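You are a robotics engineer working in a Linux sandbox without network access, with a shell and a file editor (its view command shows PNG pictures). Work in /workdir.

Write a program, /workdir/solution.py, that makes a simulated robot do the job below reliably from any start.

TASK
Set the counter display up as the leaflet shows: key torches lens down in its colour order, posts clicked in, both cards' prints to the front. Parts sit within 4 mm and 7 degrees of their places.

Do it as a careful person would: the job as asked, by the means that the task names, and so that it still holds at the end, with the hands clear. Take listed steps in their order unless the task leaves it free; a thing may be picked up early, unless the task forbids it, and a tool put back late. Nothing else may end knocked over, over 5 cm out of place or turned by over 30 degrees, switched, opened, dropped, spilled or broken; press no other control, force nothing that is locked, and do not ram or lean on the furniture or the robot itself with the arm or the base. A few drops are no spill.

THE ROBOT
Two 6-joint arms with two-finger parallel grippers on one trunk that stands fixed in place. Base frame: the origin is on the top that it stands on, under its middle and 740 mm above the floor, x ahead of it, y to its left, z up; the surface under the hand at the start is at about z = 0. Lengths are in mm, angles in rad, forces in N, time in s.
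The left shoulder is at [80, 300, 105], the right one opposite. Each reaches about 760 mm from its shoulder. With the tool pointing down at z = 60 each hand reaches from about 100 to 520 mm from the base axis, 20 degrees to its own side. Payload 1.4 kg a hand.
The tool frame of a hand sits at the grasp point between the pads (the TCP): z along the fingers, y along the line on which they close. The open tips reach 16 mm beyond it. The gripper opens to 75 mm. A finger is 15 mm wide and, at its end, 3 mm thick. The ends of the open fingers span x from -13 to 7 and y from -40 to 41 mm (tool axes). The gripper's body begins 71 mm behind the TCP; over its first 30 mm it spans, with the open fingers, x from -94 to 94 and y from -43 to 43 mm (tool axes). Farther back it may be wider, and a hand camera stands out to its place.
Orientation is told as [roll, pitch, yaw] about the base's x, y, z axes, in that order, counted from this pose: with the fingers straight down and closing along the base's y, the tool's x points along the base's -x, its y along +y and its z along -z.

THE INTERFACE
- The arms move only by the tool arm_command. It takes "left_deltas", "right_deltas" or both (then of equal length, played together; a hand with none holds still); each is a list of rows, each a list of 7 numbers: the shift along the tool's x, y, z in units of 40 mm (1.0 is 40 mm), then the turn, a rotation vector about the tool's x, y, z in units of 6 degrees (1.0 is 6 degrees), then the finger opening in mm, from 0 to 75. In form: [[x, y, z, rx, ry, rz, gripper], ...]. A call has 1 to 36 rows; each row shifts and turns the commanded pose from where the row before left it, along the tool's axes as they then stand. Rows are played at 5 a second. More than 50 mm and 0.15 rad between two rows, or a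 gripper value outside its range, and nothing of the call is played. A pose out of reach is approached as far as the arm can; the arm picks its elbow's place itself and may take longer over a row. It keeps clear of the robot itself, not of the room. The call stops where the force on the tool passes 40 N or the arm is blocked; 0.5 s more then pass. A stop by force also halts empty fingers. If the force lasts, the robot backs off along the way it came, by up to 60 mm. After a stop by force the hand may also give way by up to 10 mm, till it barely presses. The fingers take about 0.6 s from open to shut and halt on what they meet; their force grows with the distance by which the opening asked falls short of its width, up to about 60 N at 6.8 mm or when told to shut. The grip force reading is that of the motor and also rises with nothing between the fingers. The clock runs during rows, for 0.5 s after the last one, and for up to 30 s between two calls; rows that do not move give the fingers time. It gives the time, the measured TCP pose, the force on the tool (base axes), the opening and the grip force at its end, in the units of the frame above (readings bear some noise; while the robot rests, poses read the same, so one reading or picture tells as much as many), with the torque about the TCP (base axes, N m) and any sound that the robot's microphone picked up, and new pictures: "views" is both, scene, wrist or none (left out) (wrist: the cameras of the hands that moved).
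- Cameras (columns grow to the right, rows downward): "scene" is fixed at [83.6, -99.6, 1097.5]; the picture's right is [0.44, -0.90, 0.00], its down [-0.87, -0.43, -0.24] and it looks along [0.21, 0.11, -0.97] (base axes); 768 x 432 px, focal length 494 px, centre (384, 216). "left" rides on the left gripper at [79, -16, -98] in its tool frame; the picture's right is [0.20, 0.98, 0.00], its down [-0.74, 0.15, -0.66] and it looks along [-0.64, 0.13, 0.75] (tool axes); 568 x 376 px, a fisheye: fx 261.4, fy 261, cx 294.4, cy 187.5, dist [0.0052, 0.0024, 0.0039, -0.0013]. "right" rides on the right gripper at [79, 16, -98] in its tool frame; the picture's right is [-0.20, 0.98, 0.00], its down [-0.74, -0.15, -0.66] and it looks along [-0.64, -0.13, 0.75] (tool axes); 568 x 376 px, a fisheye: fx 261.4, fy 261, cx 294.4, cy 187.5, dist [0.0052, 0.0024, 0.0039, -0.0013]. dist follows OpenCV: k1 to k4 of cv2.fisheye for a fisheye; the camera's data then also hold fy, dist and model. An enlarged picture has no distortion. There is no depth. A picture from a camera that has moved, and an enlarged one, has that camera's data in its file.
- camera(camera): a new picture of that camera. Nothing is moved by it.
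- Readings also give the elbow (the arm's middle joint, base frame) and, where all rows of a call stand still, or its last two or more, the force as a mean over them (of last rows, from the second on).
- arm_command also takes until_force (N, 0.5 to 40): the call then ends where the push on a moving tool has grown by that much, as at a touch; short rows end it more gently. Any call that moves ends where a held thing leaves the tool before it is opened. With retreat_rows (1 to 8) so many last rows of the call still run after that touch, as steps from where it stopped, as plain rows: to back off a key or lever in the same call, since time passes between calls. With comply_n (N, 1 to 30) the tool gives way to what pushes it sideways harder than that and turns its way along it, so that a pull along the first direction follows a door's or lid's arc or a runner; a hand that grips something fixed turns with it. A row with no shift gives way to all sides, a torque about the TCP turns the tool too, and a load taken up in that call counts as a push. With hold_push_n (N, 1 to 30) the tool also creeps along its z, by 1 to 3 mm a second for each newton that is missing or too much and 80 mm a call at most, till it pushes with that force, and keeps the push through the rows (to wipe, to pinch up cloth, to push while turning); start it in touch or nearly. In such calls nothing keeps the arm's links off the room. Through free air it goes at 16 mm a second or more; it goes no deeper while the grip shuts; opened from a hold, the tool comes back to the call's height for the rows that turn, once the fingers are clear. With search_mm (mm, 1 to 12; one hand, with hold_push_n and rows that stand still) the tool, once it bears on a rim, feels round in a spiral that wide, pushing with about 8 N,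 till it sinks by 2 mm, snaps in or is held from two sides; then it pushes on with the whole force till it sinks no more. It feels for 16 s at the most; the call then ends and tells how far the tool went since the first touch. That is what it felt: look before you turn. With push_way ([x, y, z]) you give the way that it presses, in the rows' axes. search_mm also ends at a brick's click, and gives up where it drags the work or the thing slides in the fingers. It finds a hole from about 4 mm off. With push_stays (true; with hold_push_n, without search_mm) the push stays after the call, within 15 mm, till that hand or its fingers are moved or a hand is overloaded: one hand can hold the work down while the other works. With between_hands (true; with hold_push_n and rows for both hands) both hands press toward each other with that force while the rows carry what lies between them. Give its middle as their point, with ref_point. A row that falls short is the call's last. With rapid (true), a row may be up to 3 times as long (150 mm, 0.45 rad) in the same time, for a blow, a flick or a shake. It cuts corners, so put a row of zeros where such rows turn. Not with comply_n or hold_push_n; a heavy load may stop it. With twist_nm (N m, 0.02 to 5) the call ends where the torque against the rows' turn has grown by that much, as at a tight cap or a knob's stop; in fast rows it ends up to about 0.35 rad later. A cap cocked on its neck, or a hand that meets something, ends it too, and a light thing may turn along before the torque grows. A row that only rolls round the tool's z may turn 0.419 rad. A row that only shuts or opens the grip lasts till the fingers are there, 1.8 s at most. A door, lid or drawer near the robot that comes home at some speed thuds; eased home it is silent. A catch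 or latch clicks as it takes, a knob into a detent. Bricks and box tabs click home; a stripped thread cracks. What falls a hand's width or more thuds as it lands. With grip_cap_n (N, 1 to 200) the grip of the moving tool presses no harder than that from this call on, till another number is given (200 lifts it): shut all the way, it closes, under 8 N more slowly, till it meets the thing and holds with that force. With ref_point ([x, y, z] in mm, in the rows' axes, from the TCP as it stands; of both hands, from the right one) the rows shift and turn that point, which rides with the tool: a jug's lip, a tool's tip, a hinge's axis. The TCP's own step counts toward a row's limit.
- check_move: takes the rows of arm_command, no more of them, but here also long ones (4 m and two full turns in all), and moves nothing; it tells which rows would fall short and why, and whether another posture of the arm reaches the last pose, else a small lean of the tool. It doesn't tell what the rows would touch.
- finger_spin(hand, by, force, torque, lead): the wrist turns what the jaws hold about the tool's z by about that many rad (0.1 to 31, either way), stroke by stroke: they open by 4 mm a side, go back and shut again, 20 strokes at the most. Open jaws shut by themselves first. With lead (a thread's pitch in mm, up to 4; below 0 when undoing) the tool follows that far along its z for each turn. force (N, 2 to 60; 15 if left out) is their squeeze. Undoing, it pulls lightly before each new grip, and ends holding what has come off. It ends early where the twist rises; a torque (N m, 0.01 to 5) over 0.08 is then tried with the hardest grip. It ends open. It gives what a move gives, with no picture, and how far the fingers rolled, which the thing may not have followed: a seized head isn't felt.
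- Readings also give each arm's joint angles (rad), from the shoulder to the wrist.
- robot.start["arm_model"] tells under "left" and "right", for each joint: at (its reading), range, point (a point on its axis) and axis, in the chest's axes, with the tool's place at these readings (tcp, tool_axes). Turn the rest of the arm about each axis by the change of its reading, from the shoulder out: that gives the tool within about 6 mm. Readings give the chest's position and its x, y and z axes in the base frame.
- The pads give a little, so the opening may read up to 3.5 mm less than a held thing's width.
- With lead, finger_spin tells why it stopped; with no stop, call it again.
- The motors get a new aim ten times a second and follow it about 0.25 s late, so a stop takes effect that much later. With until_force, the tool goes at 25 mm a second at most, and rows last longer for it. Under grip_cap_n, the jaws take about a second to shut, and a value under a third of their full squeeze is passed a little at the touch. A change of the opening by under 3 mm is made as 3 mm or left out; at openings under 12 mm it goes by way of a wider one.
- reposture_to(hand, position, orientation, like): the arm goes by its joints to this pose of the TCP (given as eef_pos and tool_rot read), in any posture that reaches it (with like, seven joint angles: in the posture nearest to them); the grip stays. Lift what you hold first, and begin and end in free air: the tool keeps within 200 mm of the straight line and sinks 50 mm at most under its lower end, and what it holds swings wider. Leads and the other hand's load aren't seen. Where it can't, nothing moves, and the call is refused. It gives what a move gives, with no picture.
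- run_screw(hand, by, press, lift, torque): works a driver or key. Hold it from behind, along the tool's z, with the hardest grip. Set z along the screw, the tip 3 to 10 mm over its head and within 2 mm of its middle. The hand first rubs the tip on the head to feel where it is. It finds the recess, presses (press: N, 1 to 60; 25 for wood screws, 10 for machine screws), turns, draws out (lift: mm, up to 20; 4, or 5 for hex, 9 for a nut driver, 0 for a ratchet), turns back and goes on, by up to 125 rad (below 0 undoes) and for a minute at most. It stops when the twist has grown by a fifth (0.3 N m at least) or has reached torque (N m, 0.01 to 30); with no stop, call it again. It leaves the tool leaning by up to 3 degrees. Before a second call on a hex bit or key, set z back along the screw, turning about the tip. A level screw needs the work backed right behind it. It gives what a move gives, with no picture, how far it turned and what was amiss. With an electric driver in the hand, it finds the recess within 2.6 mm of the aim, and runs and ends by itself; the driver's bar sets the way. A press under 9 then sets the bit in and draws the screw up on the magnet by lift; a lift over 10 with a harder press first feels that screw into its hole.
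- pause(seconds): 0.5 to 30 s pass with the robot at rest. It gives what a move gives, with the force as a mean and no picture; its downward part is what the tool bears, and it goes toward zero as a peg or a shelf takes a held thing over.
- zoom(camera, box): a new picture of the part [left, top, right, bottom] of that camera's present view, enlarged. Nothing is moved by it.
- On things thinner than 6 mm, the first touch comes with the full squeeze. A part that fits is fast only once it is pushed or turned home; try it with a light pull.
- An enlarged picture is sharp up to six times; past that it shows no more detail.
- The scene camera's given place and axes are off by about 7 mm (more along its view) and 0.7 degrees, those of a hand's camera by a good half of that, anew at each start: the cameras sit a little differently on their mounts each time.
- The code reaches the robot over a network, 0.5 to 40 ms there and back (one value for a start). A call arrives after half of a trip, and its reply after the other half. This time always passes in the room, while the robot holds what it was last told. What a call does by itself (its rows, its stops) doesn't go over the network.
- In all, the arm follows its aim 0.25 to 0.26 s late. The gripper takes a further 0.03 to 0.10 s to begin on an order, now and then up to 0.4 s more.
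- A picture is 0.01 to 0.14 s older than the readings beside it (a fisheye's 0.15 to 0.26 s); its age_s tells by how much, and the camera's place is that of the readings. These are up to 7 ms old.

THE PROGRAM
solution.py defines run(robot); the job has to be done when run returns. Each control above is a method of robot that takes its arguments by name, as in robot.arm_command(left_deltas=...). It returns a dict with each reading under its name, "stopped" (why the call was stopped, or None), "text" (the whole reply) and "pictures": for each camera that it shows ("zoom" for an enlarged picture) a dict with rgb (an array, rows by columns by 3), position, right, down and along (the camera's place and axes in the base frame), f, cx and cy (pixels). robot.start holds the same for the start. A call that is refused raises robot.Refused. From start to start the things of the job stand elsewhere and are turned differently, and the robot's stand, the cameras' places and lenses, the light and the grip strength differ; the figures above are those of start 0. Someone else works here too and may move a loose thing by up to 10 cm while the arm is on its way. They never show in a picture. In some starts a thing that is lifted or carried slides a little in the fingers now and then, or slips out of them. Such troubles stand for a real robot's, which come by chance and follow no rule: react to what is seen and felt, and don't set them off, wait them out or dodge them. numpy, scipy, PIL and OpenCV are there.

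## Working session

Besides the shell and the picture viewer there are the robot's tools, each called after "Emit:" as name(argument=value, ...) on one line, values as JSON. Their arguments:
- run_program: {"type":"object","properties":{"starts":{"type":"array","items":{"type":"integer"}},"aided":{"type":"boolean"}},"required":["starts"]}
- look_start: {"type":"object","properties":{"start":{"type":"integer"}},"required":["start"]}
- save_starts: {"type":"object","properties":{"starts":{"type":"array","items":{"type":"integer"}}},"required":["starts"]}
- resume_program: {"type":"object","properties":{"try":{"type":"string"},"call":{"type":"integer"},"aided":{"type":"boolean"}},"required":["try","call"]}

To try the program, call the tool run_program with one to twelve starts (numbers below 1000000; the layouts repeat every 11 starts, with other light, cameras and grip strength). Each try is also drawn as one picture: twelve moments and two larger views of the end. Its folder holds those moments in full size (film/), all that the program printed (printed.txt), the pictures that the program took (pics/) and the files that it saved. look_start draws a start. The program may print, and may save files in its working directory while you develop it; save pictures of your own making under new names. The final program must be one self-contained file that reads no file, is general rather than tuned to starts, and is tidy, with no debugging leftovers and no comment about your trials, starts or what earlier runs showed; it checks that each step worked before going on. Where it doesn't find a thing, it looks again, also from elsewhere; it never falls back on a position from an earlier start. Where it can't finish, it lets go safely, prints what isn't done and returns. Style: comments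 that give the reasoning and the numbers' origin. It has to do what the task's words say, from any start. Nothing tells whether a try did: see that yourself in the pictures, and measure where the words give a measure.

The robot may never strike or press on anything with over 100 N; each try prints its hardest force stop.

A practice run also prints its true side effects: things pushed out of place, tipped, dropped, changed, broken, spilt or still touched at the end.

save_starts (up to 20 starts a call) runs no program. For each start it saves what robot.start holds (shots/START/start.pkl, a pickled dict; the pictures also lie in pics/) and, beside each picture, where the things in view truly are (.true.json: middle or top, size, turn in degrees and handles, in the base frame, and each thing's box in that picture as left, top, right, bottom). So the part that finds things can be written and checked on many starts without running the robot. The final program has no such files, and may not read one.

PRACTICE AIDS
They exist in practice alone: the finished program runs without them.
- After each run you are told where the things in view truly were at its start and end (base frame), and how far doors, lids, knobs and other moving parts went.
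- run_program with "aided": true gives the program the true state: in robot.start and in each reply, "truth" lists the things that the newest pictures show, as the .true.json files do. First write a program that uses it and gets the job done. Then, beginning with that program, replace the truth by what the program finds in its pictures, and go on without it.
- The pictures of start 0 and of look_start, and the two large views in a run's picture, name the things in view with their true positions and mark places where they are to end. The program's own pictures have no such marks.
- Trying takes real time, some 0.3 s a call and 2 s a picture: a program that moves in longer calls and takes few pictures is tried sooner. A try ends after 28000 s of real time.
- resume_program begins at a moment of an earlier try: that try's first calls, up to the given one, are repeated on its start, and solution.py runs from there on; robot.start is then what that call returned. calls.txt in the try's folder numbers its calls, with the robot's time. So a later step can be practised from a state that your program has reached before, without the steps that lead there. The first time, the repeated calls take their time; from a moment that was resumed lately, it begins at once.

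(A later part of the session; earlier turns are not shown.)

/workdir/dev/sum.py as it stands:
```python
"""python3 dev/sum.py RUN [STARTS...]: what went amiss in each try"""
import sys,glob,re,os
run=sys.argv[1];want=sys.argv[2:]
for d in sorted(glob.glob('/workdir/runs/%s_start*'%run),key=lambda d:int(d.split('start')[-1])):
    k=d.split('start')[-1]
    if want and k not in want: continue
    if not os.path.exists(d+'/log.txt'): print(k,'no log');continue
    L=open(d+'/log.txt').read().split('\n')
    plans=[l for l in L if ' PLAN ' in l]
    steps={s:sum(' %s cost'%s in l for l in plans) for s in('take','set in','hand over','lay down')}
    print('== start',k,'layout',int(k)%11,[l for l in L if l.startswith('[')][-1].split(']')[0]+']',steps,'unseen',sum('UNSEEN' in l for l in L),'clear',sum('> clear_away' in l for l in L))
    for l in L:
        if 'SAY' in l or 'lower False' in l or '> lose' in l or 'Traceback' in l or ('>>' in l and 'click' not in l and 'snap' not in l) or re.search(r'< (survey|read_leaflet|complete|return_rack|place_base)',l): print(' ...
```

Emit:
run_program(starts=[121,122,123,124,125,126,127,128,129,130,131], aided=true)

```text
start 121: the program ran to its end; ended at 1123 s after 795 calls; force stops 0; side effects: none; picture: runs/036_start121/film.png
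truly, at the start (base frame, mm): display base middle [355.0, -84.0, 15.0], turned 93.0 degrees; low step middle [602.0, -240.0, 12.0], turned 94.0 degrees; key torch middle [373.0, 182.0, 11.0], turned 66.0 degrees; key torch middle [186.0, 28.0, 11.0], turned 61.0 degrees; key torch middle [480.0, 201.0, 11.0], turned 98.0 degrees; key torch middle [259.0, 244.0, 11.0], turned 87.0 degrees; tall step middle [206.0, -347.0, 24.0], turned -81.0 degrees; key torch middle [262.0, 103.0, 11.0], turned 89.0 degrees; key torch middle [394.0, 289.0, 11.0], turned 69.0 degrees; key torch middle [233.0, 332.0, 11.0], turned 88.0 degrees; key torch middle [408.0, 95.0, 11.0], turned 95.0 degrees; post cap middle [479.0, -34.0, 8.0], turned -23.0 degrees; post cap middle [181.0, 134.0, 8.0], turned -72.0 degrees; header card middle [466.0, -356.0, 36.0], turned -82.0 degrees; price card middle [415.0, -363.0, 23.0], turned -82.0 degrees; display post middle [401.0, -264.0, 84.0], turned -82.0 degrees
truly, at the end (base frame, mm): display base middle [301.0, -95.0, 15.0], turned 18.0 degrees; low step middle [309.0, -123.0, 22.0], turned -162.0 degrees; key torch middle [318.0, -67.0, 74.0], turned 17.0 degrees; key torch middle [286.0, -130.0, 50.0], turned 17.0 degrees; key torch middle [332.0, -115.0, 50.0], turned 17.0 degrees; key torch middle [272.0, -82.0, 74.0], turned 16.0 degrees; tall step middle [295.0, -75.0, 34.0], turned 18.0 degrees; key torch middle [226.0, -96.0, 74.0], turned 17.0 degrees; key torch middle [377.0, -101.0, 50.0], turned 16.0 degrees; key torch middle [240.0, -144.0, 50.0], turned 16.0 degrees; key torch middle [363.0, -53.0, 74.0], turned 17.0 degrees; post cap middle [378.0, -9.0, 165.0], turned 18.0 degrees; post cap middle [188.0, -69.0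, 165.0], turned -163.0 degrees; header card middle [283.0, -39.0, 125.0], turned 18.0 degrees; price card middle [320.0, -155.0, 27.0], turned 18.0 degrees; display post middle [188.0, -69.0, 88.0], turned 17.0 degrees
The display is set up.
real 1697 s; misses 0.7/0 0.4/0 0.6/1 0.6/1 0.7/1 0.3/0 1.4/1 0.4/0 0.5/1 0.9/1 0.1/0 0.1/0 0.5/0 0.4/0 0.3/0 0.6/0

start 122: the program ran to its end; ended at 1216 s after 812 calls; force stops 0; side effects: none; picture: runs/036_start122/film.png
truly, at the start (base frame, mm): display base middle [362.0, -108.0, 15.0], turned 4.0 degrees; low step middle [107.0, -107.0, 12.0], turned -86.0 degrees; key torch middle [478.0, 150.0, 11.0], turned 90.0 degrees; key torch middle [186.0, 78.0, 11.0], turned 93.0 degrees; key torch middle [406.0, 331.0, 11.0], turned 71.0 degrees; key torch middle [195.0, 231.0, 11.0], turned 60.0 degrees; tall step middle [220.0, -460.0, 24.0], turned -103.0 degrees; key torch middle [290.0, 183.0, 11.0], turned 69.0 degrees; key torch middle [414.0, 254.0, 11.0], turned 75.0 degrees; key torch middle [299.0, 342.0, 11.0], turned 35.0 degrees; key torch middle [485.0, 37.0, 11.0], turned 107.0 degrees; post cap middle [480.0, 284.0, 8.0], turned 47.0 degrees; post cap middle [311.0, 57.0, 8.0], turned -121.0 degrees; header card middle [586.0, -257.0, 36.0], turned -92.0 degrees; price card middle [534.0, -256.0, 23.0], turned -92.0 degrees; display post middle [537.0, -156.0, 84.0], turned -92.0 degrees
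truly, at the end (base frame, mm): display base middle [329.0, -158.0, 15.0], turned 0.0 degrees; low step middle [330.0, -187.0, 22.0], turned 0.0 degrees; key torch middle [354.0, -137.0, 74.0], turned -1.0 degrees; key torch middle [306.0, -186.0, 50.0], turned -1.0 degrees; key torch middle [354.0, -187.0, 50.0], turned -1.0 degrees; key torch middle [306.0, -137.0, 74.0], turned -1.0 degrees; tall step middle [330.0, -137.0, 34.0], turned 0.0 degrees; key torch middle [257.0, -137.0, 74.0], turned -1.0 degrees; key torch middle [402.0, -187.0, 50.0], turned -2.0 degrees; key torch middle [258.0, -186.0, 50.0], turned -1.0 degrees; key torch middle [402.0, -137.0, 74.0], turned -1.0 degrees; post cap middle [430.0, -100.0, 165.0], turned -180.0 degrees; post cap middle [229.0, -99.0, 165.0], turned 180.0 degrees; header card middle [329.0, -99.0, 125.0], turned 0.0 degrees; price card middle [329.0, -221.0, 27.0], turned 0.0 degrees; display post middle [230.0, -99.0, 88.0], turned 0.0 degrees
The display is set up.
real 1728 s; misses 0.8/1 0.3/0 0.5/0 0.6/1 0.5/0 0.5/1 0.6/1 0.6/1 0.4/2 0.5/2 0.1/0 0.0/0 0.5/0 0.4/0 0.2/0 0.5/0

start 123: the program ran to its end; ended at 1476 s after 1060 calls; force stops 0; side effects: none; picture: runs/036_start123/film.png
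truly, at the start (base frame, mm): display base middle [269.0, -273.0, 15.0], turned -12.0 degrees; low step middle [99.0, -493.0, 12.0], turned -46.0 degrees; key torch middle [418.0, -14.0, 11.0], turned 77.0 degrees; key torch middle [280.0, -130.0, 11.0], turned 101.0 degrees; key torch middle [384.0, 110.0, 11.0], turned 71.0 degrees; key torch middle [254.0, 39.0, 11.0], turned 77.0 degrees; tall step middle [432.0, -525.0, 24.0], turned -66.0 degrees; key torch middle [157.0, -66.0, 11.0], turned 98.0 degrees; key torch middle [407.0, 47.0, 11.0], turned 81.0 degrees; key torch middle [206.0, 118.0, 11.0], turned 95.0 degrees; key torch middle [385.0, -117.0, 11.0], turned 108.0 degrees; post cap middle [301.0, 196.0, 8.0], turned 16.0 degrees; post cap middle [452.0, 111.0, 8.0], turned 66.0 degrees; header card middle [581.0, -475.0, 36.0], turned -93.0 degrees; price card middle [529.0, -472.0, 23.0], turned -93.0 degrees; display post middle [534.0, -372.0, 84.0], turned -93.0 degrees
truly, at the end (base frame, mm): display base middle [329.0, -278.0, 15.0], turned -1.0 degrees; low step middle [328.0, -308.0, 22.0], turned -1.0 degrees; key torch middle [353.0, -259.0, 74.0], turned -3.0 degrees; key torch middle [305.0, -308.0, 50.0], turned -3.0 degrees; key torch middle [353.0, -308.0, 50.0], turned -4.0 degrees; key torch middle [305.0, -257.0, 74.0], turned -3.0 degrees; tall step middle [329.0, -258.0, 34.0], turned -1.0 degrees; key torch middle [257.0, -257.0, 74.0], turned -2.0 degrees; key torch middle [401.0, -310.0, 50.0], turned -2.0 degrees; key torch middle [256.0, -306.0, 50.0], turned -2.0 degrees; key torch middle [401.0, -260.0, 74.0], turned -3.0 degrees; post cap middle [430.0, -221.0, 165.0], turned -2.0 degrees; post cap middle [230.0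, -217.0, 165.0], turned -1.0 degrees; header card middle [331.0, -219.0, 125.0], turned -1.0 degrees; price card middle [328.0, -341.0, 27.0], turned -1.0 degrees; display post middle [230.0, -217.0, 88.0], turned -2.0 degrees
The display is set up.
real 2041 s; misses 0.5/0 0.2/0 0.9/1 0.7/1 0.6/1 0.5/1 0.6/1 0.8/2 0.2/1 0.7/2 0.1/0 0.1/0 0.4/0 0.5/0 0.3/0 1.8/1

start 124: the program ran to its end; ended at 1109 s after 781 calls; force stops 0; side effects: none; picture: runs/036_start124/film.png
truly, at the start (base frame, mm): display base middle [278.0, -273.0, 15.0], turned -54.0 degrees; low step middle [569.0, -508.0, 12.0], turned 91.0 degrees; key torch middle [384.0, -24.0, 11.0], turned 74.0 degrees; key torch middle [284.0, -87.0, 11.0], turned 84.0 degrees; key torch middle [469.0, 136.0, 11.0], turned 32.0 degrees; key torch middle [164.0, 26.0, 11.0], turned 69.0 degrees; tall step middle [171.0, -471.0, 24.0], turned -178.0 degrees; key torch middle [283.0, 18.0, 11.0], turned 61.0 degrees; key torch middle [469.0, -29.0, 11.0], turned 89.0 degrees; key torch middle [335.0, 132.0, 11.0], turned 47.0 degrees; key torch middle [406.0, -95.0, 11.0], turned 84.0 degrees; post cap middle [100.0, -105.0, 8.0], turned 120.0 degrees; post cap middle [483.0, -137.0, 8.0], turned -82.0 degrees; header card middle [463.0, -568.0, 36.0], turned -94.0 degrees; price card middle [411.0, -564.0, 23.0], turned -94.0 degrees; display post middle [418.0, -465.0, 84.0], turned -94.0 degrees
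truly, at the end (base frame, mm): display base middle [348.0, -269.0, 15.0], turned -15.0 degrees; low step middle [341.0, -297.0, 22.0], turned 165.0 degrees; key torch middle [377.0, -256.0, 74.0], turned -15.0 degrees; key torch middle [318.0, -291.0, 50.0], turned -16.0 degrees; key torch middle [365.0, -304.0, 50.0], turned -16.0 degrees; key torch middle [411.0, -315.0, 50.0], turned -15.0 degrees; tall step middle [353.0, -249.0, 34.0], turned 165.0 degrees; key torch middle [284.0, -232.0, 74.0], turned -16.0 degrees; key torch middle [331.0, -243.0, 74.0], turned -16.0 degrees; key torch middle [271.0, -278.0, 50.0], turned -16.0 degrees; key torch middle [424.0, -268.0, 74.0], turned -16.0 degrees; post cap middle [266.0, -187.0, 165.0], turned 165.0 degrees; post cap middle [460.0, -238.0, 165.0], turned -15.0 degrees; header card middle [363.0, -212.0, 125.0], turned -15.0 degrees; price card middle [331.0, -330.0, 27.0], turned -15.0 degrees; display post middle [266.0, -186.0, 88.0], turned -15.0 degrees
The display is set up.
real 1568 s; misses 1.1/1 1.0/1 0.7/1 0.7/1 0.6/2 0.7/1 0.6/1 0.7/2 0.5/2 0.6/1 0.1/0 0.1/0 0.8/1 0.6/1 0.7/0 0.6/0

start 125: the program ran to its end; ended at 1294 s after 863 calls; force stops 0; side effects: none; picture: runs/036_start125/film.png
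truly, at the start (base frame, mm): display base middle [182.0, 107.0, 15.0], turned 83.0 degrees; low step middle [261.0, -107.0, 12.0], turned -20.0 degrees; key torch middle [406.0, 386.0, 11.0], turned 75.0 degrees; key torch middle [382.0, 200.0, 11.0], turned 82.0 degrees; key torch middle [401.0, 516.0, 11.0], turned 63.0 degrees; key torch middle [194.0, 345.0, 11.0], turned 71.0 degrees; tall step middle [398.0, 60.0, 24.0], turned -158.0 degrees; key torch middle [287.0, 396.0, 11.0], turned 92.0 degrees; key torch middle [385.0, 448.0, 11.0], turned 81.0 degrees; key torch middle [206.0, 487.0, 11.0], turned 75.0 degrees; key torch middle [403.0, 316.0, 11.0], turned 59.0 degrees; post cap middle [572.0, 38.0, 8.0], turned 120.0 degrees; post cap middle [233.0, 570.0, 8.0], turned 64.0 degrees; header card middle [489.0, -168.0, 36.0], turned -90.0 degrees; price card middle [437.0, -169.0, 23.0], turned -90.0 degrees; display post middle [437.0, -69.0, 84.0], turned -90.0 degrees
truly, at the end (base frame, mm): display base middle [228.0, -27.0, 15.0], turned -90.0 degrees; low step middle [200.0, -27.0, 22.0], turned -90.0 degrees; key torch middle [249.0, -51.0, 74.0], turned -92.0 degrees; key torch middle [249.0, -99.0, 74.0], turned -91.0 degrees; key torch middle [200.0, -51.0, 50.0], turned -91.0 degrees; key torch middle [249.0, -3.0, 74.0], turned -91.0 degrees; tall step middle [249.0, -27.0, 34.0], turned 90.0 degrees; key torch middle [250.0, 45.0, 74.0], turned -91.0 degrees; key torch middle [199.0, -100.0, 50.0], turned -92.0 degrees; key torch middle [200.0, 45.0, 50.0], turned -91.0 degrees; key torch middle [200.0, -3.0, 50.0], turned -91.0 degrees; post cap middle [288.0, 72.0, 165.0], turned 90.0 degrees; post cap middle [287.0, -128.0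, 165.0], turned -90.0 degrees; header card middle [287.0, -27.0, 125.0], turned -90.0 degrees; price card middle [166.0, -27.0, 27.0], turned -90.0 degrees; display post middle [288.0, 72.0, 88.0], turned -91.0 degrees
The display is set up.
real 1839 s; misses 0.6/0 0.3/0 0.6/1 0.3/1 0.7/2 0.6/1 0.8/1 0.8/1 0.8/1 0.4/1 0.1/0 0.0/0 0.5/0 0.3/0 0.4/0 0.7/0

start 126: the program ran to its end; ended at 1265 s after 836 calls; force stops 0; side effects: none; picture: runs/036_start126/film.png
truly, at the start (base frame, mm): display base middle [261.0, -278.0, 15.0], turned -126.0 degrees; low step middle [145.0, -503.0, 12.0], turned -33.0 degrees; key torch middle [413.0, -17.0, 11.0], turned 75.0 degrees; key torch middle [303.0, -100.0, 11.0], turned 79.0 degrees; key torch middle [411.0, 154.0, 11.0], turned 48.0 degrees; key torch middle [285.0, 48.0, 11.0], turned 81.0 degrees; tall step middle [347.0, -541.0, 24.0], turned -97.0 degrees; key torch middle [291.0, -27.0, 11.0], turned 76.0 degrees; key torch middle [372.0, 81.0, 11.0], turned 79.0 degrees; key torch middle [187.0, 67.0, 11.0], turned 61.0 degrees; key torch middle [399.0, -101.0, 11.0], turned 74.0 degrees; post cap middle [440.0, -253.0, 8.0], turned -86.0 degrees; post cap middle [122.0, -89.0, 8.0], turned 95.0 degrees; header card middle [534.0, -541.0, 36.0], turned -61.0 degrees; price card middle [488.0, -566.0, 23.0], turned -61.0 degrees; display post middle [440.0, -478.0, 84.0], turned -61.0 degrees
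truly, at the end (base frame, mm): display base middle [336.0, -295.0, 15.0], turned -165.0 degrees; low step middle [329.0, -267.0, 22.0], turned 15.0 degrees; key torch middle [319.0, -322.0, 74.0], turned -166.0 degrees; key torch middle [272.0, -334.0, 74.0], turned -167.0 degrees; key torch middle [307.0, -273.0, 50.0], turned -166.0 degrees; key torch middle [365.0, -310.0, 74.0], turned -166.0 degrees; tall step middle [342.0, -316.0, 34.0], turned 15.0 degrees; key torch middle [412.0, -297.0, 74.0], turned -166.0 degrees; key torch middle [260.0, -286.0, 50.0], turned -167.0 degrees; key torch middle [399.0, -248.0, 50.0], turned -165.0 degrees; key torch middle [353.0, -261.0, 50.0], turned -166.0 degrees; post cap middle [448.0, -326.0, 165.0], turned -166.0 degrees; post cap middle [255.0, -378.0, 165.0], turned 15.0 degrees; header card middle [352.0, -352.0, 125.0], turned -165.0 degrees; price card middle [321.0, -234.0, 27.0], turned -165.0 degrees; display post middle [448.0, -326.0, 88.0], turned 15.0 degrees
The display is set up.
real 1755 s; misses 0.6/1 1.0/0 0.7/1 0.7/1 0.4/1 0.4/1 0.4/1 0.7/1 0.5/0 0.6/1 0.1/0 0.2/0 0.7/1 0.4/1 0.7/0 0.8/0

start 127: the program ran to its end; ended at 1353 s after 863 calls; force stops 0; side effects: none; picture: runs/036_start127/film.png
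truly, at the start (base frame, mm): display base middle [358.0, -270.0, 15.0], turned 164.0 degrees; low step middle [138.0, -498.0, 12.0], turned 130.0 degrees; key torch middle [369.0, -13.0, 11.0], turned 83.0 degrees; key torch middle [281.0, -110.0, 11.0], turned 71.0 degrees; key torch middle [408.0, 148.0, 11.0], turned 96.0 degrees; key torch middle [225.0, 41.0, 11.0], turned 81.0 degrees; tall step middle [349.0, -521.0, 24.0], turned 68.0 degrees; key torch middle [264.0, -33.0, 11.0], turned 84.0 degrees; key torch middle [468.0, 13.0, 11.0], turned 98.0 degrees; key torch middle [337.0, 68.0, 11.0], turned 74.0 degrees; key torch middle [385.0, -118.0, 11.0], turned 102.0 degrees; post cap middle [129.0, -225.0, 8.0], turned 156.0 degrees; post cap middle [383.0, 246.0, 8.0], turned 77.0 degrees; header card middle [539.0, -538.0, 36.0], turned -103.0 degrees; price card middle [489.0, -526.0, 23.0], turned -103.0 degrees; display post middle [512.0, -429.0, 84.0], turned -103.0 degrees
truly, at the end (base frame, mm): display base middle [349.0, -291.0, 15.0], turned -165.0 degrees; low step middle [342.0, -264.0, 22.0], turned -165.0 degrees; key torch middle [332.0, -317.0, 74.0], turned -167.0 degrees; key torch middle [286.0, -329.0, 74.0], turned -167.0 degrees; key torch middle [319.0, -269.0, 50.0], turned -166.0 degrees; key torch middle [273.0, -282.0, 50.0], turned -166.0 degrees; tall step middle [355.0, -311.0, 34.0], turned -165.0 degrees; key torch middle [425.0, -293.0, 74.0], turned -167.0 degrees; key torch middle [378.0, -305.0, 74.0], turned -166.0 degrees; key torch middle [412.0, -245.0, 50.0], turned -167.0 degrees; key torch middle [366.0, -257.0, 50.0], turned -166.0 degrees; post cap middle [461.0, -323.0, 165.0], turned 15.0 degrees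; post cap middle [268.0, -374.0, 165.0], turned 14.0 degrees; header card middle [365.0, -348.0, 125.0], turned -165.0 degrees; price card middle [334.0, -230.0, 27.0], turned -166.0 degrees; display post middle [461.0, -323.0, 88.0], turned -165.0 degrees
The display is set up.
real 1931 s; misses 0.1/0 0.6/0 0.5/1 0.5/1 0.5/1 0.3/1 0.7/1 0.8/1 0.8/1 0.7/1 0.1/0 0.0/0 0.7/1 0.5/0 0.4/0 0.9/0

start 128: the program ran to its end; ended at 1229 s after 837 calls; force stops 0; side effects: none; picture: runs/036_start128/film.png
truly, at the start (base frame, mm): display base middle [270.0, -238.0, 15.0], turned -92.0 degrees; low step middle [29.0, -484.0, 12.0], turned -54.0 degrees; key torch middle [421.0, -8.0, 11.0], turned 89.0 degrees; key torch middle [123.0, -103.0, 11.0], turned 96.0 degrees; key torch middle [422.0, 186.0, 11.0], turned 89.0 degrees; key torch middle [127.0, 22.0, 11.0], turned 112.0 degrees; tall step middle [275.0, -489.0, 24.0], turned -68.0 degrees; key torch middle [240.0, 1.0, 11.0], turned 89.0 degrees; key torch middle [328.0, 139.0, 11.0], turned 46.0 degrees; key torch middle [165.0, 196.0, 11.0], turned 96.0 degrees; key torch middle [327.0, -55.0, 11.0], turned 54.0 degrees; post cap middle [437.0, 74.0, 8.0], turned 68.0 degrees; post cap middle [451.0, -163.0, 8.0], turned 35.0 degrees; header card middle [480.0, -438.0, 36.0], turned -116.0 degrees; price card middle [432.0, -414.0, 23.0], turned -116.0 degrees; display post middle [478.0, -326.0, 84.0], turned -116.0 degrees
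truly, at the end (base frame, mm): display base middle [324.0, -227.0, 15.0], turned -18.0 degrees; low step middle [316.0, -254.0, 22.0], turned -18.0 degrees; key torch middle [354.0, -215.0, 74.0], turned -19.0 degrees; key torch middle [293.0, -246.0, 50.0], turned -19.0 degrees; key torch middle [339.0, -261.0, 50.0], turned -19.0 degrees; key torch middle [308.0, -199.0, 74.0], turned -18.0 degrees; tall step middle [331.0, -207.0, 34.0], turned -18.0 degrees; key torch middle [263.0, -184.0, 74.0], turned -18.0 degrees; key torch middle [384.0, -275.0, 50.0], turned -19.0 degrees; key torch middle [247.0, -233.0, 50.0], turned -19.0 degrees; key torch middle [400.0, -229.0, 74.0], turned -19.0 degrees; post cap middle [438.0, -201.0, 165.0], turned -16.0 degrees; post cap middle [247.0, -140.0, 165.0], turned -18.0 degrees; header card middle [343.0, -170.0, 125.0], turned -18.0 degrees; price card middle [305.0, -287.0, 27.0], turned -18.0 degrees; display post middle [247.0, -140.0, 88.0], turned -18.0 degrees
The display is set up.
real 1829 s; misses 0.3/0 0.6/0 0.5/1 0.5/1 1.0/1 0.8/1 0.2/1 0.7/1 0.8/2 0.9/1 0.2/0 0.1/0 0.6/0 0.3/0 0.1/1 1.0/0

start 129: the program ran to its end; ended at 1118 s after 697 calls; force stops 0; side effects: none; picture: runs/036_start129/film.png
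truly, at the start (base frame, mm): display base middle [288.0, -79.0, 15.0], turned 169.0 degrees; low step middle [171.0, -371.0, 12.0], turned -87.0 degrees; key torch middle [361.0, 180.0, 11.0], turned 81.0 degrees; key torch middle [122.0, 70.0, 11.0], turned 46.0 degrees; key torch middle [324.0, 327.0, 11.0], turned 65.0 degrees; key torch middle [163.0, 242.0, 11.0], turned 75.0 degrees; tall step middle [244.0, -401.0, 24.0], turned 88.0 degrees; key torch middle [229.0, 96.0, 11.0], turned 97.0 degrees; key torch middle [443.0, 155.0, 11.0], turned 82.0 degrees; key torch middle [226.0, 346.0, 11.0], turned 59.0 degrees; key torch middle [318.0, 58.0, 11.0], turned 95.0 degrees; post cap middle [384.0, 255.0, 8.0], turned 169.0 degrees; post cap middle [426.0, 62.0, 8.0], turned 149.0 degrees; header card middle [421.0, -400.0, 36.0], turned -114.0 degrees; price card middle [373.0, -379.0, 23.0], turned -114.0 degrees; display post middle [414.0, -287.0, 84.0], turned -114.0 degrees
truly, at the end (base frame, mm): display base middle [347.0, -150.0, 15.0], turned -133.0 degrees; low step middle [326.0, -130.0, 22.0], turned 46.0 degrees; key torch middle [346.0, -181.0, 74.0], turned -135.0 degrees; key torch middle [343.0, -113.0, 50.0], turned -134.0 degrees; key torch middle [309.0, -148.0, 50.0], turned -134.0 degrees; key torch middle [216.0, 60.0, 11.0], turned 153.0 degrees; tall step middle [363.0, -164.0, 34.0], turned -133.0 degrees; key torch middle [412.0, -112.0, 74.0], turned -134.0 degrees; key torch middle [379.0, -146.0, 74.0], turned -133.0 degrees; key torch middle [375.0, -78.0, 50.0], turned -134.0 degrees; key torch middle [313.0, -216.0, 74.0], turned -135.0 degrees; post cap middle [384.0, 255.0, 8.0], turned 169.0 degrees; post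 cap middle [426.0, 62.0, 8.0], turned 149.0 degrees; header card middle [421.0, -400.0, 36.0], turned -114.0 degrees; price card middle [373.0, -379.0, 23.0], turned -114.0 degrees; display post middle [414.0, -287.0, 84.0], turned -114.0 degrees
Stopped: the purple torch could not be brought to its place.
Not in place: purple torch, post, post, header card, cap, cap, price card
real 1612 s; misses 0.5/0 0.5/0 0.3/2 0.4/0 1.2/1 0.8/1 0.7/1 0.6/2 1.0/1

start 130: the program ran to its end; ended at 1278 s after 867 calls; force stops 0; side effects: none; picture: runs/036_start130/film.png
truly, at the start (base frame, mm): display base middle [385.0, 217.0, 15.0], turned -85.0 degrees; low step middle [140.0, 146.0, 12.0], turned -152.0 degrees; key torch middle [380.0, 482.0, 11.0], turned 66.0 degrees; key torch middle [240.0, 392.0, 11.0], turned 104.0 degrees; key torch middle [409.0, 624.0, 11.0], turned 107.0 degrees; key torch middle [277.0, 543.0, 11.0], turned 80.0 degrees; tall step middle [239.0, -143.0, 24.0], turned -40.0 degrees; key torch middle [238.0, 472.0, 11.0], turned 96.0 degrees; key torch middle [380.0, 548.0, 11.0], turned 79.0 degrees; key torch middle [309.0, 652.0, 11.0], turned 91.0 degrees; key torch middle [363.0, 409.0, 11.0], turned 86.0 degrees; post cap middle [209.0, 313.0, 8.0], turned 92.0 degrees; post cap middle [220.0, 607.0, 8.0], turned 128.0 degrees; header card middle [521.0, -47.0, 36.0], turned -70.0 degrees; price card middle [472.0, -65.0, 23.0], turned -70.0 degrees; display post middle [437.0, 29.0, 84.0], turned -70.0 degrees
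truly, at the end (base frame, mm): display base middle [251.0, -57.0, 15.0], turned -94.0 degrees; low step middle [222.0, -54.0, 22.0], turned 86.0 degrees; key torch middle [270.0, -82.0, 74.0], turned -94.0 degrees; key torch middle [267.0, -129.0, 74.0], turned -95.0 degrees; key torch middle [220.0, -79.0, 50.0], turned -97.0 degrees; key torch middle [273.0, -35.0, 74.0], turned -95.0 degrees; tall step middle [272.0, -58.0, 34.0], turned 86.0 degrees; key torch middle [277.0, 14.0, 74.0], turned -95.0 degrees; key torch middle [217.0, -126.0, 50.0], turned -95.0 degrees; key torch middle [227.0, 17.0, 50.0], turned -95.0 degrees; key torch middle [224.0, -30.0, 50.0], turned -95.0 degrees; post cap middle [317.0, 39.0, 165.0], turned -94.0 degrees; post cap middle [303.0, -160.0, 165.0], turned 86.0 degrees; header card middle [310.0, -61.0, 125.0], turned -94.0 degrees; price card middle [189.0, -52.0, 27.0], turned -94.0 degrees; display post middle [317.0, 39.0, 88.0], turned -95.0 degrees
The display is set up.
real 1874 s; misses 0.7/1 0.3/0 0.5/1 0.9/2 0.8/1 0.6/2 0.7/1 0.6/1 0.9/1 0.7/1 0.1/0 0.1/0 0.4/1 0.2/0 0.4/0 0.2/1

start 131: the program ran to its end; ended at 1164 s after 847 calls; force stops 0; side effects: none; picture: runs/036_start131/film.png
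truly, at the start (base frame, mm): display base middle [340.0, -273.0, 15.0], turned 27.0 degrees; low step middle [80.0, -477.0, 12.0], turned 159.0 degrees; key torch middle [389.0, -13.0, 11.0], turned 79.0 degrees; key torch middle [265.0, -100.0, 11.0], turned 69.0 degrees; key torch middle [413.0, 156.0, 11.0], turned 100.0 degrees; key torch middle [287.0, 39.0, 11.0], turned 77.0 degrees; tall step middle [355.0, -537.0, 24.0], turned -116.0 degrees; key torch middle [269.0, -25.0, 11.0], turned 73.0 degrees; key torch middle [447.0, 64.0, 11.0], turned 77.0 degrees; key torch middle [280.0, 107.0, 11.0], turned 77.0 degrees; key torch middle [401.0, -106.0, 11.0], turned 89.0 degrees; post cap middle [151.0, 85.0, 8.0], turned 50.0 degrees; post cap middle [153.0, -76.0, 8.0], turned 133.0 degrees; header card middle [610.0, -525.0, 36.0], turned -109.0 degrees; price card middle [561.0, -508.0, 23.0], turned -109.0 degrees; display post middle [593.0, -414.0, 84.0], turned -109.0 degrees
truly, at the end (base frame, mm): display base middle [380.0, -291.0, 15.0], turned -24.0 degrees; low step middle [368.0, -317.0, 22.0], turned -24.0 degrees; key torch middle [410.0, -282.0, 74.0], turned -25.0 degrees; key torch middle [347.0, -307.0, 50.0], turned -25.0 degrees; key torch middle [390.0, -326.0, 50.0], turned -25.0 degrees; key torch middle [366.0, -262.0, 74.0], turned -25.0 degrees; tall step middle [388.0, -272.0, 34.0], turned 156.0 degrees; key torch middle [322.0, -242.0, 74.0], turned -25.0 degrees; key torch middle [433.0, -347.0, 50.0], turned -25.0 degrees; key torch middle [302.0, -287.0, 50.0], turned -25.0 degrees; key torch middle [453.0, -301.0, 74.0], turned -25.0 degrees; post cap middle [495.0, -278.0, 165.0], turned -24.0 degrees; post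 cap middle [313.0, -196.0, 165.0], turned 155.0 degrees; header card middle [405.0, -237.0, 125.0], turned -24.0 degrees; price card middle [354.0, -349.0, 27.0], turned -24.0 degrees; display post middle [313.0, -196.0, 88.0], turned -25.0 degrees
The display is set up.
real 1667 s; misses 0.6/0 0.2/0 0.4/1 0.5/1 0.6/1 0.2/1 0.5/1 0.7/0 0.6/1 0.4/1 0.0/0 0.1/0 0.6/0 0.3/0 0.3/0 0.5/0
```

```bash
cd /workdir; python3 dev/sum.py 036 | cut -c1-170; grep -n "PLAN purple\|DONE" runs/036_start129/log.txt | tail -14 | cut -c1-170
```

```text
== start 121 layout 0 [303 c795 1697s] {'take': 17, 'set in': 16, 'hand over': 8, 'lay down': 1} unseen 3 clear 0
== start 122 layout 1 [300 c812 1728s] {'take': 17, 'set in': 16, 'hand over': 8, 'lay down': 1} unseen 5 clear 0
== start 123 layout 2 [364 c1060 2041s] {'take': 17, 'set in': 18, 'hand over': 11, 'lay down': 0} unseen 22 clear 0
    [63 c96 283s] > lose low step
    [63 c96 283s] SAY the low step is not where it was; trying again
    [91 c179 404s] < lower False
    [252 c677 1366s] < lower False
    [256 c691 1390s] < lower False
    [256 c692 1392s] SAY the post does not go into its seat; trying again
    [261 c712 1418s] < lower False
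    [265 c733 1442s] < lower False
    [269 c744 1460s] < lower False
    [273 c759 1483s] < lower False
    [277 c778 1503s] < lower False
    [281 c797 1531s] < lower False
    [281 c798 1532s] SAY the post does not go into its seat; trying again
== start 124 layout 3 [291 c781 1568s] {'take': 16, 'set in': 16, 'hand over': 8, 'lay down': 0} unseen 6 clear 0
== start 125 layout 4 [325 c863 1839s] {'take': 18, 'set in': 17, 'hand over': 8, 'lay down': 1} unseen 1 clear 2
== start 126 layout 5 [303 c836 1755s] {'take': 16, 'set in': 16, 'hand over': 8, 'lay down': 0} unseen 6 clear 1
== start 127 layout 6 [315 c863 1931s] {'take': 19, 'set in': 16, 'hand over': 8, 'lay down': 2} unseen 12 clear 0
    [264 c737 1655s] > lose cap
    [264 c737 1655s] SAY the cap is not where it was; trying again
== start 128 layout 7 [303 c837 1829s] {'take': 16, 'set in': 16, 'hand over': 8, 'lay down': 0} unseen 6 clear 1
    [170 c442 900s] < lower False
== start 129 layout 8 [310 c697 1612s] {'take': 14, 'set in': 9, 'hand over': 14, 'lay down': 1} unseen 10 clear 0
    [208 c516 1140s]   >> arm_command None ["left hand out of reach, approached as far as the arm can: row 2 (row 2: the arm would meet the robot's body; short by 6.0 mm 
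    [208 c516 1140s] SAY the left arm stopped short: out of reach; trying again
    [209 c518 1169s] > lose purple torch
    [209 c518 1169s] SAY the purple torch is not where it was; trying again
    [273 c610 1391s] SAY not found: purple torch; trying again
    [291 c636 1464s]   >> arm_command stopped in row 1 (left hand): the held thing left the tool; the commanded pose is now the measured one ['stopped in row 1 (left hand
    [291 c636 1464s] SAY the left arm stopped short: stopped in row 1 (left hand): the held thing left the tool; the commanded pose is now the measured one; trying again
    [296 c651 1500s] SAY the purple torch is not where it was; trying again
    [298 c657 1518s] SAY the purple torch is not where it was; trying again
    [300 c662 1534s] SAY the purple torch is not where it was; trying again
    [302 c668 1548s] SAY the purple torch is not where it was; trying again
    [304 c674 1562s] SAY the purple torch is not where it was; trying again
    [306 c680 1574s] SAY the purple torch is not where it was; trying again
    [308 c686 1588s] SAY the purple torch is not where it was; trying again
    [308 c686 1588s] < complete TROUBLE the purple torch could not be brought to its place
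== start 130 layout 9 [326 c867 1874s] {'take': 18, 'set in': 18, 'hand over': 8, 'lay down': 0} unseen 2 clear 1
    [88 c159 422s]   >> arm_command stopped in row 6 (right hand): the held thing left the tool; the commanded pose is now the measured one ['stopped in row 6 (right hand
    [88 c159 422s] SAY the tall step has left the right hand; trying again
    [88 c159 422s] > lose tall step
    [96 c176 446s]   >> arm_command stopped in row 8 (right hand): the held thing left the tool; the commanded pose is now the measured one ['stopped in row 8 (right hand
    [96 c176 446s] SAY the tall step has left the right hand; trying again
    [96 c176 446s] > lose tall step
    [303 c830 1816s] < lower False
== start 131 layout 10 [312 c847 1667s] {'take': 16, 'set in': 16, 'hand over': 8, 'lay down': 0} unseen 7 clear 0
538:[176 c409 931s] DONE red torch miss 0.7 0.8 vs truth [-6.6 -0.  -0.5]
605:[191 c461 1014s] DONE yellow torch miss 0.5 2.1 vs truth [-7.3  0.3 -0.6]
673:[206 c510 1110s] DONE green torch miss 1.1 1.3 vs truth [-6.3  0.5  0.1]
674:[206 c510 1126s] PLAN purple torch left take cost 18.8 at (125 244 13 | 101 -75 76) (12 4 31 | 90 0 -75)
685:[208 c516 1159s] PLAN purple torch left take cost 21.7 at (125 245 13 | 101 -75 76) (10 3 48 | 180 60 15)
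720:[291 c635 1463s] PLAN purple torch right take cost 9.7 at (212 -226 13 | 101 -75 -168) (6 2 2 | 0 54 -165)
729:[291 c636 1468s] PLAN purple torch right take cost 10.4 at (212 -226 13 | 101 -75 -168) (7 2 3 | 0 66 -165)
742:[294 c646 1486s] PLAN purple torch right hand over cost 7.1 at (212 -227 42 | 100 -75 -164) 
754:[296 c651 1501s] PLAN purple torch right hand over cost 6.4 at (278 43 153 | 18 -51 -133) 
767:[298 c657 1519s] PLAN purple torch right hand over cost 9.4 at (299 -75 145 | 29 -41 180) 
779:[300 c662 1535s] PLAN purple torch right hand over cost 6.6 at (206 -52 176 | 21 -71 -167) 
792:[302 c668 1549s] PLAN purple torch right hand over cost 10.4 at (201 -76 174 | -1 -64 -122) 
804:[304 c674 1562s] PLAN purple torch right hand over cost 7.9 at (296 -108 135 | 24 -44 -149) 
816:[306 c680 1574s] PLAN purple torch right hand over cost 11.0 at (226 67 94 | -26 -48 -98) 
```

```bash
cd /workdir; sed -n 674,756p runs/036_start129/log.txt | cut -c1-260
```

```text
[206 c510 1126s] PLAN purple torch left take cost 18.8 at (125 244 13 | 101 -75 76) (12 4 31 | 90 0 -75)
[206 c510 1126s] > take left purple torch
[206 c510 1126s] > grip left purple torch
[206 c510 1126s] > park right
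[207 c513 1137s]   fit left purple torch match 0.92 surprise 0 n 254 moved 0.8/0.2
[207 c514 1138s]     glide left (157 233 48 | -177 -0 87) miss [1.1 0.6 0.5] 0.5 F [0.0, -0.9, 1.3] open 70.1
[208 c515 1139s]   fit left purple torch match 0.96 surprise 1 n 278 moved 1.0/0.1
[208 c516 1140s]   >> arm_command None ["left hand out of reach, approached as far as the arm can: row 2 (row 2: the arm would meet the robot's body; short by 6.0 mm and 0.0 rad)"]
[208 c516 1140s] < grip TROUBLE the left arm stopped short: out of reach
[208 c516 1140s] < take TROUBLE the left arm stopped short: out of reach
[208 c516 1140s] SAY the left arm stopped short: out of reach; trying again
[208 c516 1159s] PLAN purple torch left take cost 21.7 at (125 245 13 | 101 -75 76) (10 3 48 | 180 60 15)
[208 c516 1159s] > take left purple torch
[208 c516 1159s] > grip left purple torch
[209 c518 1168s]   fit left purple torch match 0.03 surprise 1 n 250 moved 1.4/0.2
[209 c518 1169s]   fit left purple torch match 0.07 surprise 0 n 250 moved 2.1/0.8
[209 c518 1169s]   fit left purple torch match 0.20 surprise 9 n 330 moved 38.9/2.9
[209 c518 1169s]   UNSEEN purple torch
[209 c518 1169s] > lose purple torch
[209 c518 1169s] < grip TROUBLE the purple torch is not where it was
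[209 c518 1169s] < take TROUBLE the purple torch is not where it was
[209 c518 1169s] SAY the purple torch is not where it was; trying again
[216 c528 1188s]   fit right cap match 0.88 surprise 0 n 238 moved 1.2/0.1
[222 c536 1207s]   fit right cap match 0.94 surprise 0 n 238 moved 0.6/0.1
[227 c542 1219s]   rec scene purple torch [167. 642.  11.] False  doubt
[229 c545 1228s]   rec left purple torch [127. 614.  11.] False  
[229 c545 1229s] > park right
[234 c554 1250s] > park right
[243 c568 1279s] > park right
[244 c571 1290s]   fit left rack++++ match 0.88 surprise 1 n 1479 moved 1.6/0.1
[246 c573 1299s]   rec left purple torch [ 59. -81.  11.] False  
[248 c576 1313s]   rec left purple torch [ 197. -273.   11.] False  
[252 c582 1328s]   fit left base+++++++++ match 0.91 surprise 7 n 1918 moved 1.6/0.2
[255 c586 1341s]   rec left purple torch [521. 543.  11.] False  
[259 c592 1355s]   rec scene purple torch [168. 647.  11.] False  doubt
[262 c597 1367s]   rec left purple torch [ 57. -76.  11.] False  
[264 c599 1371s]   rec scene purple torch [ 57. 145.  11.] False  doubt
[266 c601 1374s]   rec scene purple torch [ 59. 144.  11.] False  doubt
[268 c603 1377s]   rec scene purple torch [ 61. 130.  31.] False  doubt
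[269 c605 1382s]   fit right cap match 0.98 surprise 0 n 373 moved 1.3/0.2
[271 c607 1386s]   rec right purple torch [-43. 410.  11.] False  
[272 c609 1390s]   fit right cap match 0.94 surprise 2 n 375 moved 3.2/0.3
[273 c610 1391s] SAY not found: purple torch; trying again
[280 c621 1417s]   fit right cap match 0.92 surprise 0 n 226 moved 1.3/0.1
[287 c631 1450s]   rec left purple torch [ 164. -257.   11.] False  
[290 c634 1458s]   rec scene purple torch [ 195. -215.   31.] True match 0.85 colour 0.56 (212 -226 13 | 101 -75 -168)
[291 c635 1463s] PLAN purple torch right take cost 9.7 at (212 -226 13 | 101 -75 -168) (6 2 2 | 0 54 -165)
[291 c635 1463s] > take right purple torch
[291 c635 1463s] > grip right purple torch
[291 c635 1463s] > park left
[291 c636 1464s]   >> arm_command stopped in row 1 (left hand): the held thing left the tool; the commanded pose is now the measured one ['stopped in row 1 (left hand): the held thing left the tool; the commanded pose is now the measured one']
[291 c636 1464s] < park TROUBLE the left arm stopped short: stopped in row 1 (left hand): the held thing left the tool; the commanded pose is now the measured one
[291 c636 1464s] < grip TROUBLE the left arm stopped short: stopped in row 1 (left hand): the held thing left the tool; the commanded pose is now the measured one
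[291 c636 1464s] < take TROUBLE the left arm stopped short: stopped in row 1 (left hand): the held thing left the tool; the commanded pose is now the measured one
[291 c636 1464s] SAY the left arm stopped short: stopped in row 1 (left hand): the held thing left the tool; the commanded pose is now the measured one; trying again
[291 c636 1468s] PLAN purple torch right take cost 10.4 at (212 -226 13 | 101 -75 -168) (7 2 3 | 0 66 -165)
[291 c636 1468s] > take right purple torch
[291 c636 1468s] > grip right purple torch
[291 c636 1468s] > park left
[292 c639 1476s]   fit right purple torch match 0.79 surprise 1 n 346 moved 1.9/0.4
[292 c640 1477s]     glide right (210 -223 45 | 180 21 -67) miss [ 0.2  0.9 -0. ] 0.2 F [0.1, 0.1, 2.1] open 34.4
[293 c641 1479s]   fit right purple torch match 0.76 surprise 1 n 265 moved 0.9/0.1
[293 c641 1480s]   fit right purple torch match 0.86 surprise 2 n 268 moved 2.2/2.5
[293 c642 1481s]     glide right (210 -224 20 | -180 21 -64) miss [-0.6 -1.   0.4] 0.4 F [0.5, -0.2, 0.6] open 34.4
[293 c643 1481s]     glide right (210 -224 20 | -180 21 -64) miss [0.1 0.1 0.5] 0.1 F [-0.9, -0.9, 0.4] open 34.4
[293 c645 1483s]     glide right (210 -224 50 | 180 21 -64) miss [-0.7 -0.1 -1.3] 0.3 F [-1.9, -1.8, -2.4] open 25.1
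[294 c646 1485s]   fit right purple torch match 0.94 surprise 0 n 354 moved 0.3/0.2
[294 c646 1485s] STATE 646
[294 c646 1486s] PLAN purple torch right hand over cost 7.1 at (212 -227 42 | 100 -75 -164) 
[294 c646 1486s] > hand_over right
[295 c648 1492s]   fit right purple torch match 0.95 surprise 0 n 345 moved 0.2/0.1
[295 c649 1492s]     glide right (279 41 161 | 179 61 -110) miss [-1.  -0.2  0.1] 0.5 F [-0.4, -0.8, 0.2] open 25.1
[295 c649 1492s] > grip left purple torch
[296 c651 1497s]   fit left purple torch match 0.67 surprise 1 n 240 moved 2.9/0.4
[296 c651 1499s]   fit left purple torch match 0.68 surprise 1 n 243 moved 3.4/1.1
[296 c651 1500s]   fit left purple torch match 0.67 surprise 2 n 257 moved 2.0/5.8
[296 c651 1500s]   UNSEEN purple torch
[296 c651 1500s] < grip TROUBLE the purple torch is not where it was
[296 c651 1500s] < hand_over TROUBLE the purple torch is not where it was
[296 c651 1500s] SAY the purple torch is not where it was; trying again
[296 c651 1501s] PLAN purple torch right hand over cost 6.4 at (278 43 153 | 18 -51 -133) 
[296 c651 1501s] > hand_over right
[296 c651 1501s] > park left
```

```bash
cd /workdir; cat src/c_arm.py
```

```text
# ----------------------------------------------------------------------------
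# The arm and the hand as a model
# ----------------------------------------------------------------------------
# From robot.start["arm_model"]: each joint's offset from the one before, its axis and its zero.
JOINTS = [((0, 0, 0), 2, 0), ((20, 0, 105), 1, 0), ((0, 0, 264), 1, -np.pi / 2),
          ((245, 0, 60), 1, -np.pi / 2), ((0, 0, -74), 0, 0), ((0, 0, 0), 2, 0)]
POINTING_DOWN = np.diag([-1.0, 1, -1, 1])
FLANGE = shift(-44, 0, -166.3) @ POINTING_DOWN
# The joints' ranges, narrowed where the arm would swing behind the robot, fold up or stretch out straight.
LOWEST = np.array([-1.9, -1.2, 0.65, -1.535, -1.535, -2.059])
HIGHEST = np.array([1.9, 2.059, 2.95, 1.535, 1.535, 2.059])

# A finger, measured in the hand cameras' pictures. At each z of the tool: its back and front x, and its inner
# and outer face, counted from half the opening.
FINGER = np.array([[15.7, -4.8, 6.6, 0.0, 2.5], [-11.5, -27.5, 7.0, 0.4, 7.0], [-35.0, -47.6, 7.2, 1.8, 16.2],
                   [-52.2, -72.6, 7.0, 3.6, 24.6], [-60.7, -82.0, 7.0, 3.7, 24.7]])
TIP = FINGER[0, 0]
FINGER_BACK = np.array([-0.34, 0, -0.94])  # along the wedge's middle
PALM = ((-94, 5), (-45, 45), (-100, -62))
HAND_ENDS = np.array([(x, s * y, z, r) for s in (1, -1) for x, y, z, r in (
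    (0, 38, TIP, 0), (85, 8, -105, 29), (-94, 45, -62, 0), (5, 45, -62, 0), (-76, 27, -83, 20))])
# Balls (x, y, z, radius) round the links, in the frames of joints 2 to 4; sizes from the scene pictures.
LINK_BALLS = {1: [(0, 0, z, 45) for z in (60, 110, 160, 210)] + [(0, 0, 264, 55)],
              2: [(45, 0, 45, 50)] + [(x, 0, 60, 40) for x in (100, 150, 200)],
              3: [(0, 0, 0, 48), (40, 0, -35, 38), (45, 0, -74, 38), (0, 0, -74, 38)]}
# By check_move, the robot keeps a hand out of this room round each arm's foot and shoulder.
SHOULDER = [block((-48, 48), (-117, 117), (0, 60), 47), block((-64, 64), (-64, 64), (0, 160), 64)]


def joint_frames(q):
    """The frames of the six joints and of the tool over the arm's foot, for an array of postures."""
    frames, T = [], np.eye(4)
    for i, (offset, axis, zero) in enumerate(JOINTS):
        T = T @ shift(*offset) @ spin(axis, q[..., i] + zero)
        frames.append(T)
    return frames + [T @ FLANGE]


def joint_angles(T):
    """The postures, elbow up, that put the tool at the poses T over the arm's foot; NaN out of reach."""
    wrist = T @ inv(FLANGE)
    x, y, z = np.moveaxis(wrist[..., :3, 3], -1, 0)
    q1 = np.arctan2(y, x)
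    M = spin(2, -q1) @ wrist
    pitch = np.arctan2(M[..., 0, 2], M[..., 2, 2])
    r, h = np.hypot(x, y) + 74 * np.sin(pitch) - 20, z + 74 * np.cos(pitch) - 105
    upper, fore, d = 264, np.hypot(245, 60), np.hypot(r, h)
    with np.errstate(invalid="ignore"):
        q2 = np.arctan2(r, h) - np.arccos((upper ** 2 + d ** 2 - fore ** 2) / (2 * upper * d))
        q3 = np.pi - np.arccos((upper ** 2 + fore ** 2 - d ** 2) / (2 * upper * fore)) + np.arctan2(60, 245)
    return np.stack([q1, q2, q3, pitch - q2 - q3 + np.pi, np.arcsin(np.clip(-M[..., 1, 2], -1, 1)),
                     np.arctan2(M[..., 1, 0], M[..., 1, 1])], -1)


def leeway(q):
    """How far each posture is from a joint's end or from folding the hand into the arm (rad); negative beyond."""
    postures = np.reshape(q, (-1, 6))
    spare = np.nan_to_num(np.minimum(postures - LOWEST, HIGHEST - postures).min(1), nan=-1.0)
    near = spare > -0.05
    frames = joint_frames(postures[near])
    # By check_move, the robot keeps its hand this far from the axis of its upper arm.
    p = apply(inv(frames[1]) @ frames[6], HAND_ENDS[:, :3])
    gaps = norm(p - p.clip(0, 264) * Z, axis=2) - HAND_ENDS[:, 3] - np.interp(p[..., 2], (100, 200), (39, 54))
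    spare[near] = np.minimum(spare[near], gaps.min(1) / 200)
    return spare.reshape(np.shape(q)[:-1])


def finger_points(levels, pitch):
    """Points on both faces of the finger that lies toward +y, with the jaws shut."""
    points = []
    for z in levels:
        back, front, inner, outer = (np.interp(-z, -FINGER[:, 0], FINGER[:, k]) for k in range(1, 5))
        points.append(box(np.linspace(back, front, 2 + int((front - back) / pitch)), (inner, outer), [z]))
    return np.vstack(points)


class Arm(Frame):
    """The true pose of a hand's tool, as it follows from the joints' readings and the belief."""

    FINE = finger_points((TIP, 12, 8, 3, -3, -11.5, -20, -28, -35, -44, -52.2, -60.7), 8)
    COARSE = finger_points((TIP, 2, -11.5, -35, -52.2), 30)
    # Found by watching one part from many postures: the gears' play, and how the joints yield per metre of
    # level lever to the hand's weight. Whatever else the model lacks also goes into the play.
    PLAY = np.array([0.1, 0.05, 0.06, 0.15, 0.2, 0.4]) * DEG
    SAG = np.array([0, 0.011, 0.014, 0.075, 0.11, 0])

    def __init__(self, belief, side, foot):
        super().__init__(belief, foot, spread(8, 3, 0.8, 0.3))
        self.side = side
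        self.shoulders = Obstacles(placed(foot, SHOULDER) + placed(shift(y=-2 * foot[1, 3]) @ foot, SHOULDER), -np.inf)
        self.zeros = belief.add(np.array([1, 1, 1, 3, 3, 3]) * DEG)
        self.sag = belief.add(0.6 * self.SAG + 1e-4)
        self.play = belief.add(self.PLAY)
        self.q, self.levers, self.opening = np.zeros(6), np.zeros(6), 75.0
        self.camera = self.lens = self.held = None
        self.cached = (None, None)

    def read(self, reading):
        """Takes the tool's pose as the motors tell it."""
        q = joint_angles(inv(self.home) @ reading)
        travel = np.abs(q - self.q).max()
        self.belief.fade(self.play, np.exp(-travel / 0.4 - min(travel / 0.05, 1) * 0.15), np.diag(self.PLAY ** 2))
        self.q, self.levers = q, self.levers_at(q)

    def doubt(self, P, times):
        """Widens a covariance by what a false fit may have done to the calibration: some 2 mm at the hand."""
        P[self.part, self.part] += np.diag((times * spread(1, 1, 0.05, 0.05)) ** 2)
        P[self.zeros, self.zeros] += np.diag((times * np.array([0.1, 0.15, 0.15, 0.3, 0.3, 0.3]) * DEG) ** 2)

    @staticmethod
    def levers_at(q):
        frames = joint_frames(q)
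        weight = apply(frames[6], (-44, 0, -100))
        return np.stack([np.cross(T[..., :3, joint[1]], T[..., :3, 3] - weight)[..., 2]
                         for T, joint in zip(frames, JOINTS)], -1) / 1000

    def errors(self, levers):
        x = self.belief.x
        return x[self.zeros] + x[self.play] + (self.SAG + x[self.sag]) * levers

    def frames_at(self, q):
        foot = self.local
        return [foot @ T for T in joint_frames(q + self.errors(self.levers_at(q)))]

    def frames(self):
        q = self.q + self.errors(self.levers)
        key = q.tobytes() + self.belief.x[self.part].tobytes()
        if key != self.cached[0]:
            self.cached = (key, self.local @ np.array(joint_frames(q)))
        return self.cached[1]

    @property
    def pose(self):
        return self.frames()[6]

    def twists(self):
        A = np.zeros((6, len(self.belief.x)))
        A[:, self.part] = twist_map(self.local)
        joints = np.array([twist_map(T)[:, 3 + joint[1]] for T, joint in zip(self.frames(), JOINTS)]).T
        A[:, self.zeros] = A[:, self.play] = joints
        A[:, self.sag] = joints * self.levers
        return A

    def posture(self, poses):
        """The readings at which the tool truly has these poses."""
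        q = joint_angles(inv(self.local) @ poses)
        return q - self.errors(self.levers_at(q))

    def reading(self, q):
        return self.home @ joint_frames(q)[6]

    def hand_balls(self, opening, fine=False, load=()):
        """Centres (in the tool's frame, for each opening) and radii of balls round the hand and its load."""
        finger, eye = self.FINE if fine else self.COARSE, apply(self.camera.local, (0, 0, -10))
        balls = [(*p, 0) for p in np.vstack([finger, finger * [1, -1, 1]])]
        balls += [(*p, 3) for p in box((-94, -60, -28, 5), (-45, 0, 45), [-62])]
        balls += [(*p, 23) for p in box((-76, -44, -13), (-27, 0, 27), [-83])] + [(-44, 0, -125, 39), (*eye, 24)]
        balls += [(*(eye * t + np.array([-15, 0, -120]) * (1 - t)), 16) for t in (0.25, 0.5, 0.75)]
        balls = np.array(balls + [(*p, 0) for p in load], float)
        sides = np.r_[np.repeat([0.5, -0.5], len(finger)), np.zeros(len(balls) - 2 * len(finger))]
        return balls[:, :3] + np.multiply.outer(opening, sides)[..., None] * Y, balls[:, 3]

    def hand_clearance(self, tools, obstacles, opening, fine=False):
        centres, radii = self.hand_balls(opening, fine)
        return obstacles.clearance(apply(tools, centres), radii)

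    @staticmethod
    def link_centres(frames):
        return np.concatenate([apply(frames[k], np.array(balls)[:, :3]) for k, balls in LINK_BALLS.items()], 1)

    def clearance(self, q, obstacles, opening, fine=False, load=()):
        """The least gap to the obstacles for each posture; load holds points of a held thing."""
        frames = self.frames_at(q)
        centres, radii = self.hand_balls(opening, fine, load)
        gaps = np.minimum(obstacles.clearance(apply(frames[6], centres), radii),
                          obstacles.clearance(self.link_centres(frames), np.concatenate(list(LINK_BALLS.values()))[:, 3]))
        # The robot judges the way round itself by its readings.
        near = frames[6][:, 0, 3] < 260
        if near.any():
            centres = np.broadcast_to(centres, (len(q), *centres.shape[-2:]))[near]
            gaps[near] = np.minimum(gaps[near], self.shoulders.clearance(apply(self.reading(q[near]), centres), radii))
        return gaps

    def hand_blocks(self, opening):
        """The hand as an obstacle, in the tool's frame. A finger's wedge is a stack of thin blocks."""
        blocks = [block(*PALM), block((-78, -10), (-34, 34), (-166, -100), 34)]
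        levels = (TIP, 9, 2, -5, -12, -20, -28, -36, -48, -62)
        for end, root in zip(levels, levels[1:]):
            points = finger_points((end, root), 100) + [0, opening / 2, 0]
            xs, ys, zs = np.array([points.min(0), points.max(0)]).T
            blocks += [block(xs, side * ys, zs) for side in (1, -1)]
        eye = self.camera.local
        return blocks + placed(eye, [block((-14, 14), (-14, 14), (-26, 3))]) + [
            block((-15, eye[0, 3]), sorted((eye[1, 3] * 1.5, -eye[1, 3] / 2)), (-128, -102))]

    def blocks(self, q=None, opening=None):
        """The whole arm as an obstacle."""
        frames = self.frames() if q is None else self.frames_at(q)
        blocks = placed(frames[6], self.hand_blocks(self.opening if opening is None else opening))
        for k, balls in LINK_BALLS.items():
            blocks += placed(frames[k], [block((x - r, x + r), (y - r, y + r), (z - 0.8 * r, z + 0.8 * r), r)
                                         for x, y, z, r in balls])
        return blocks
```

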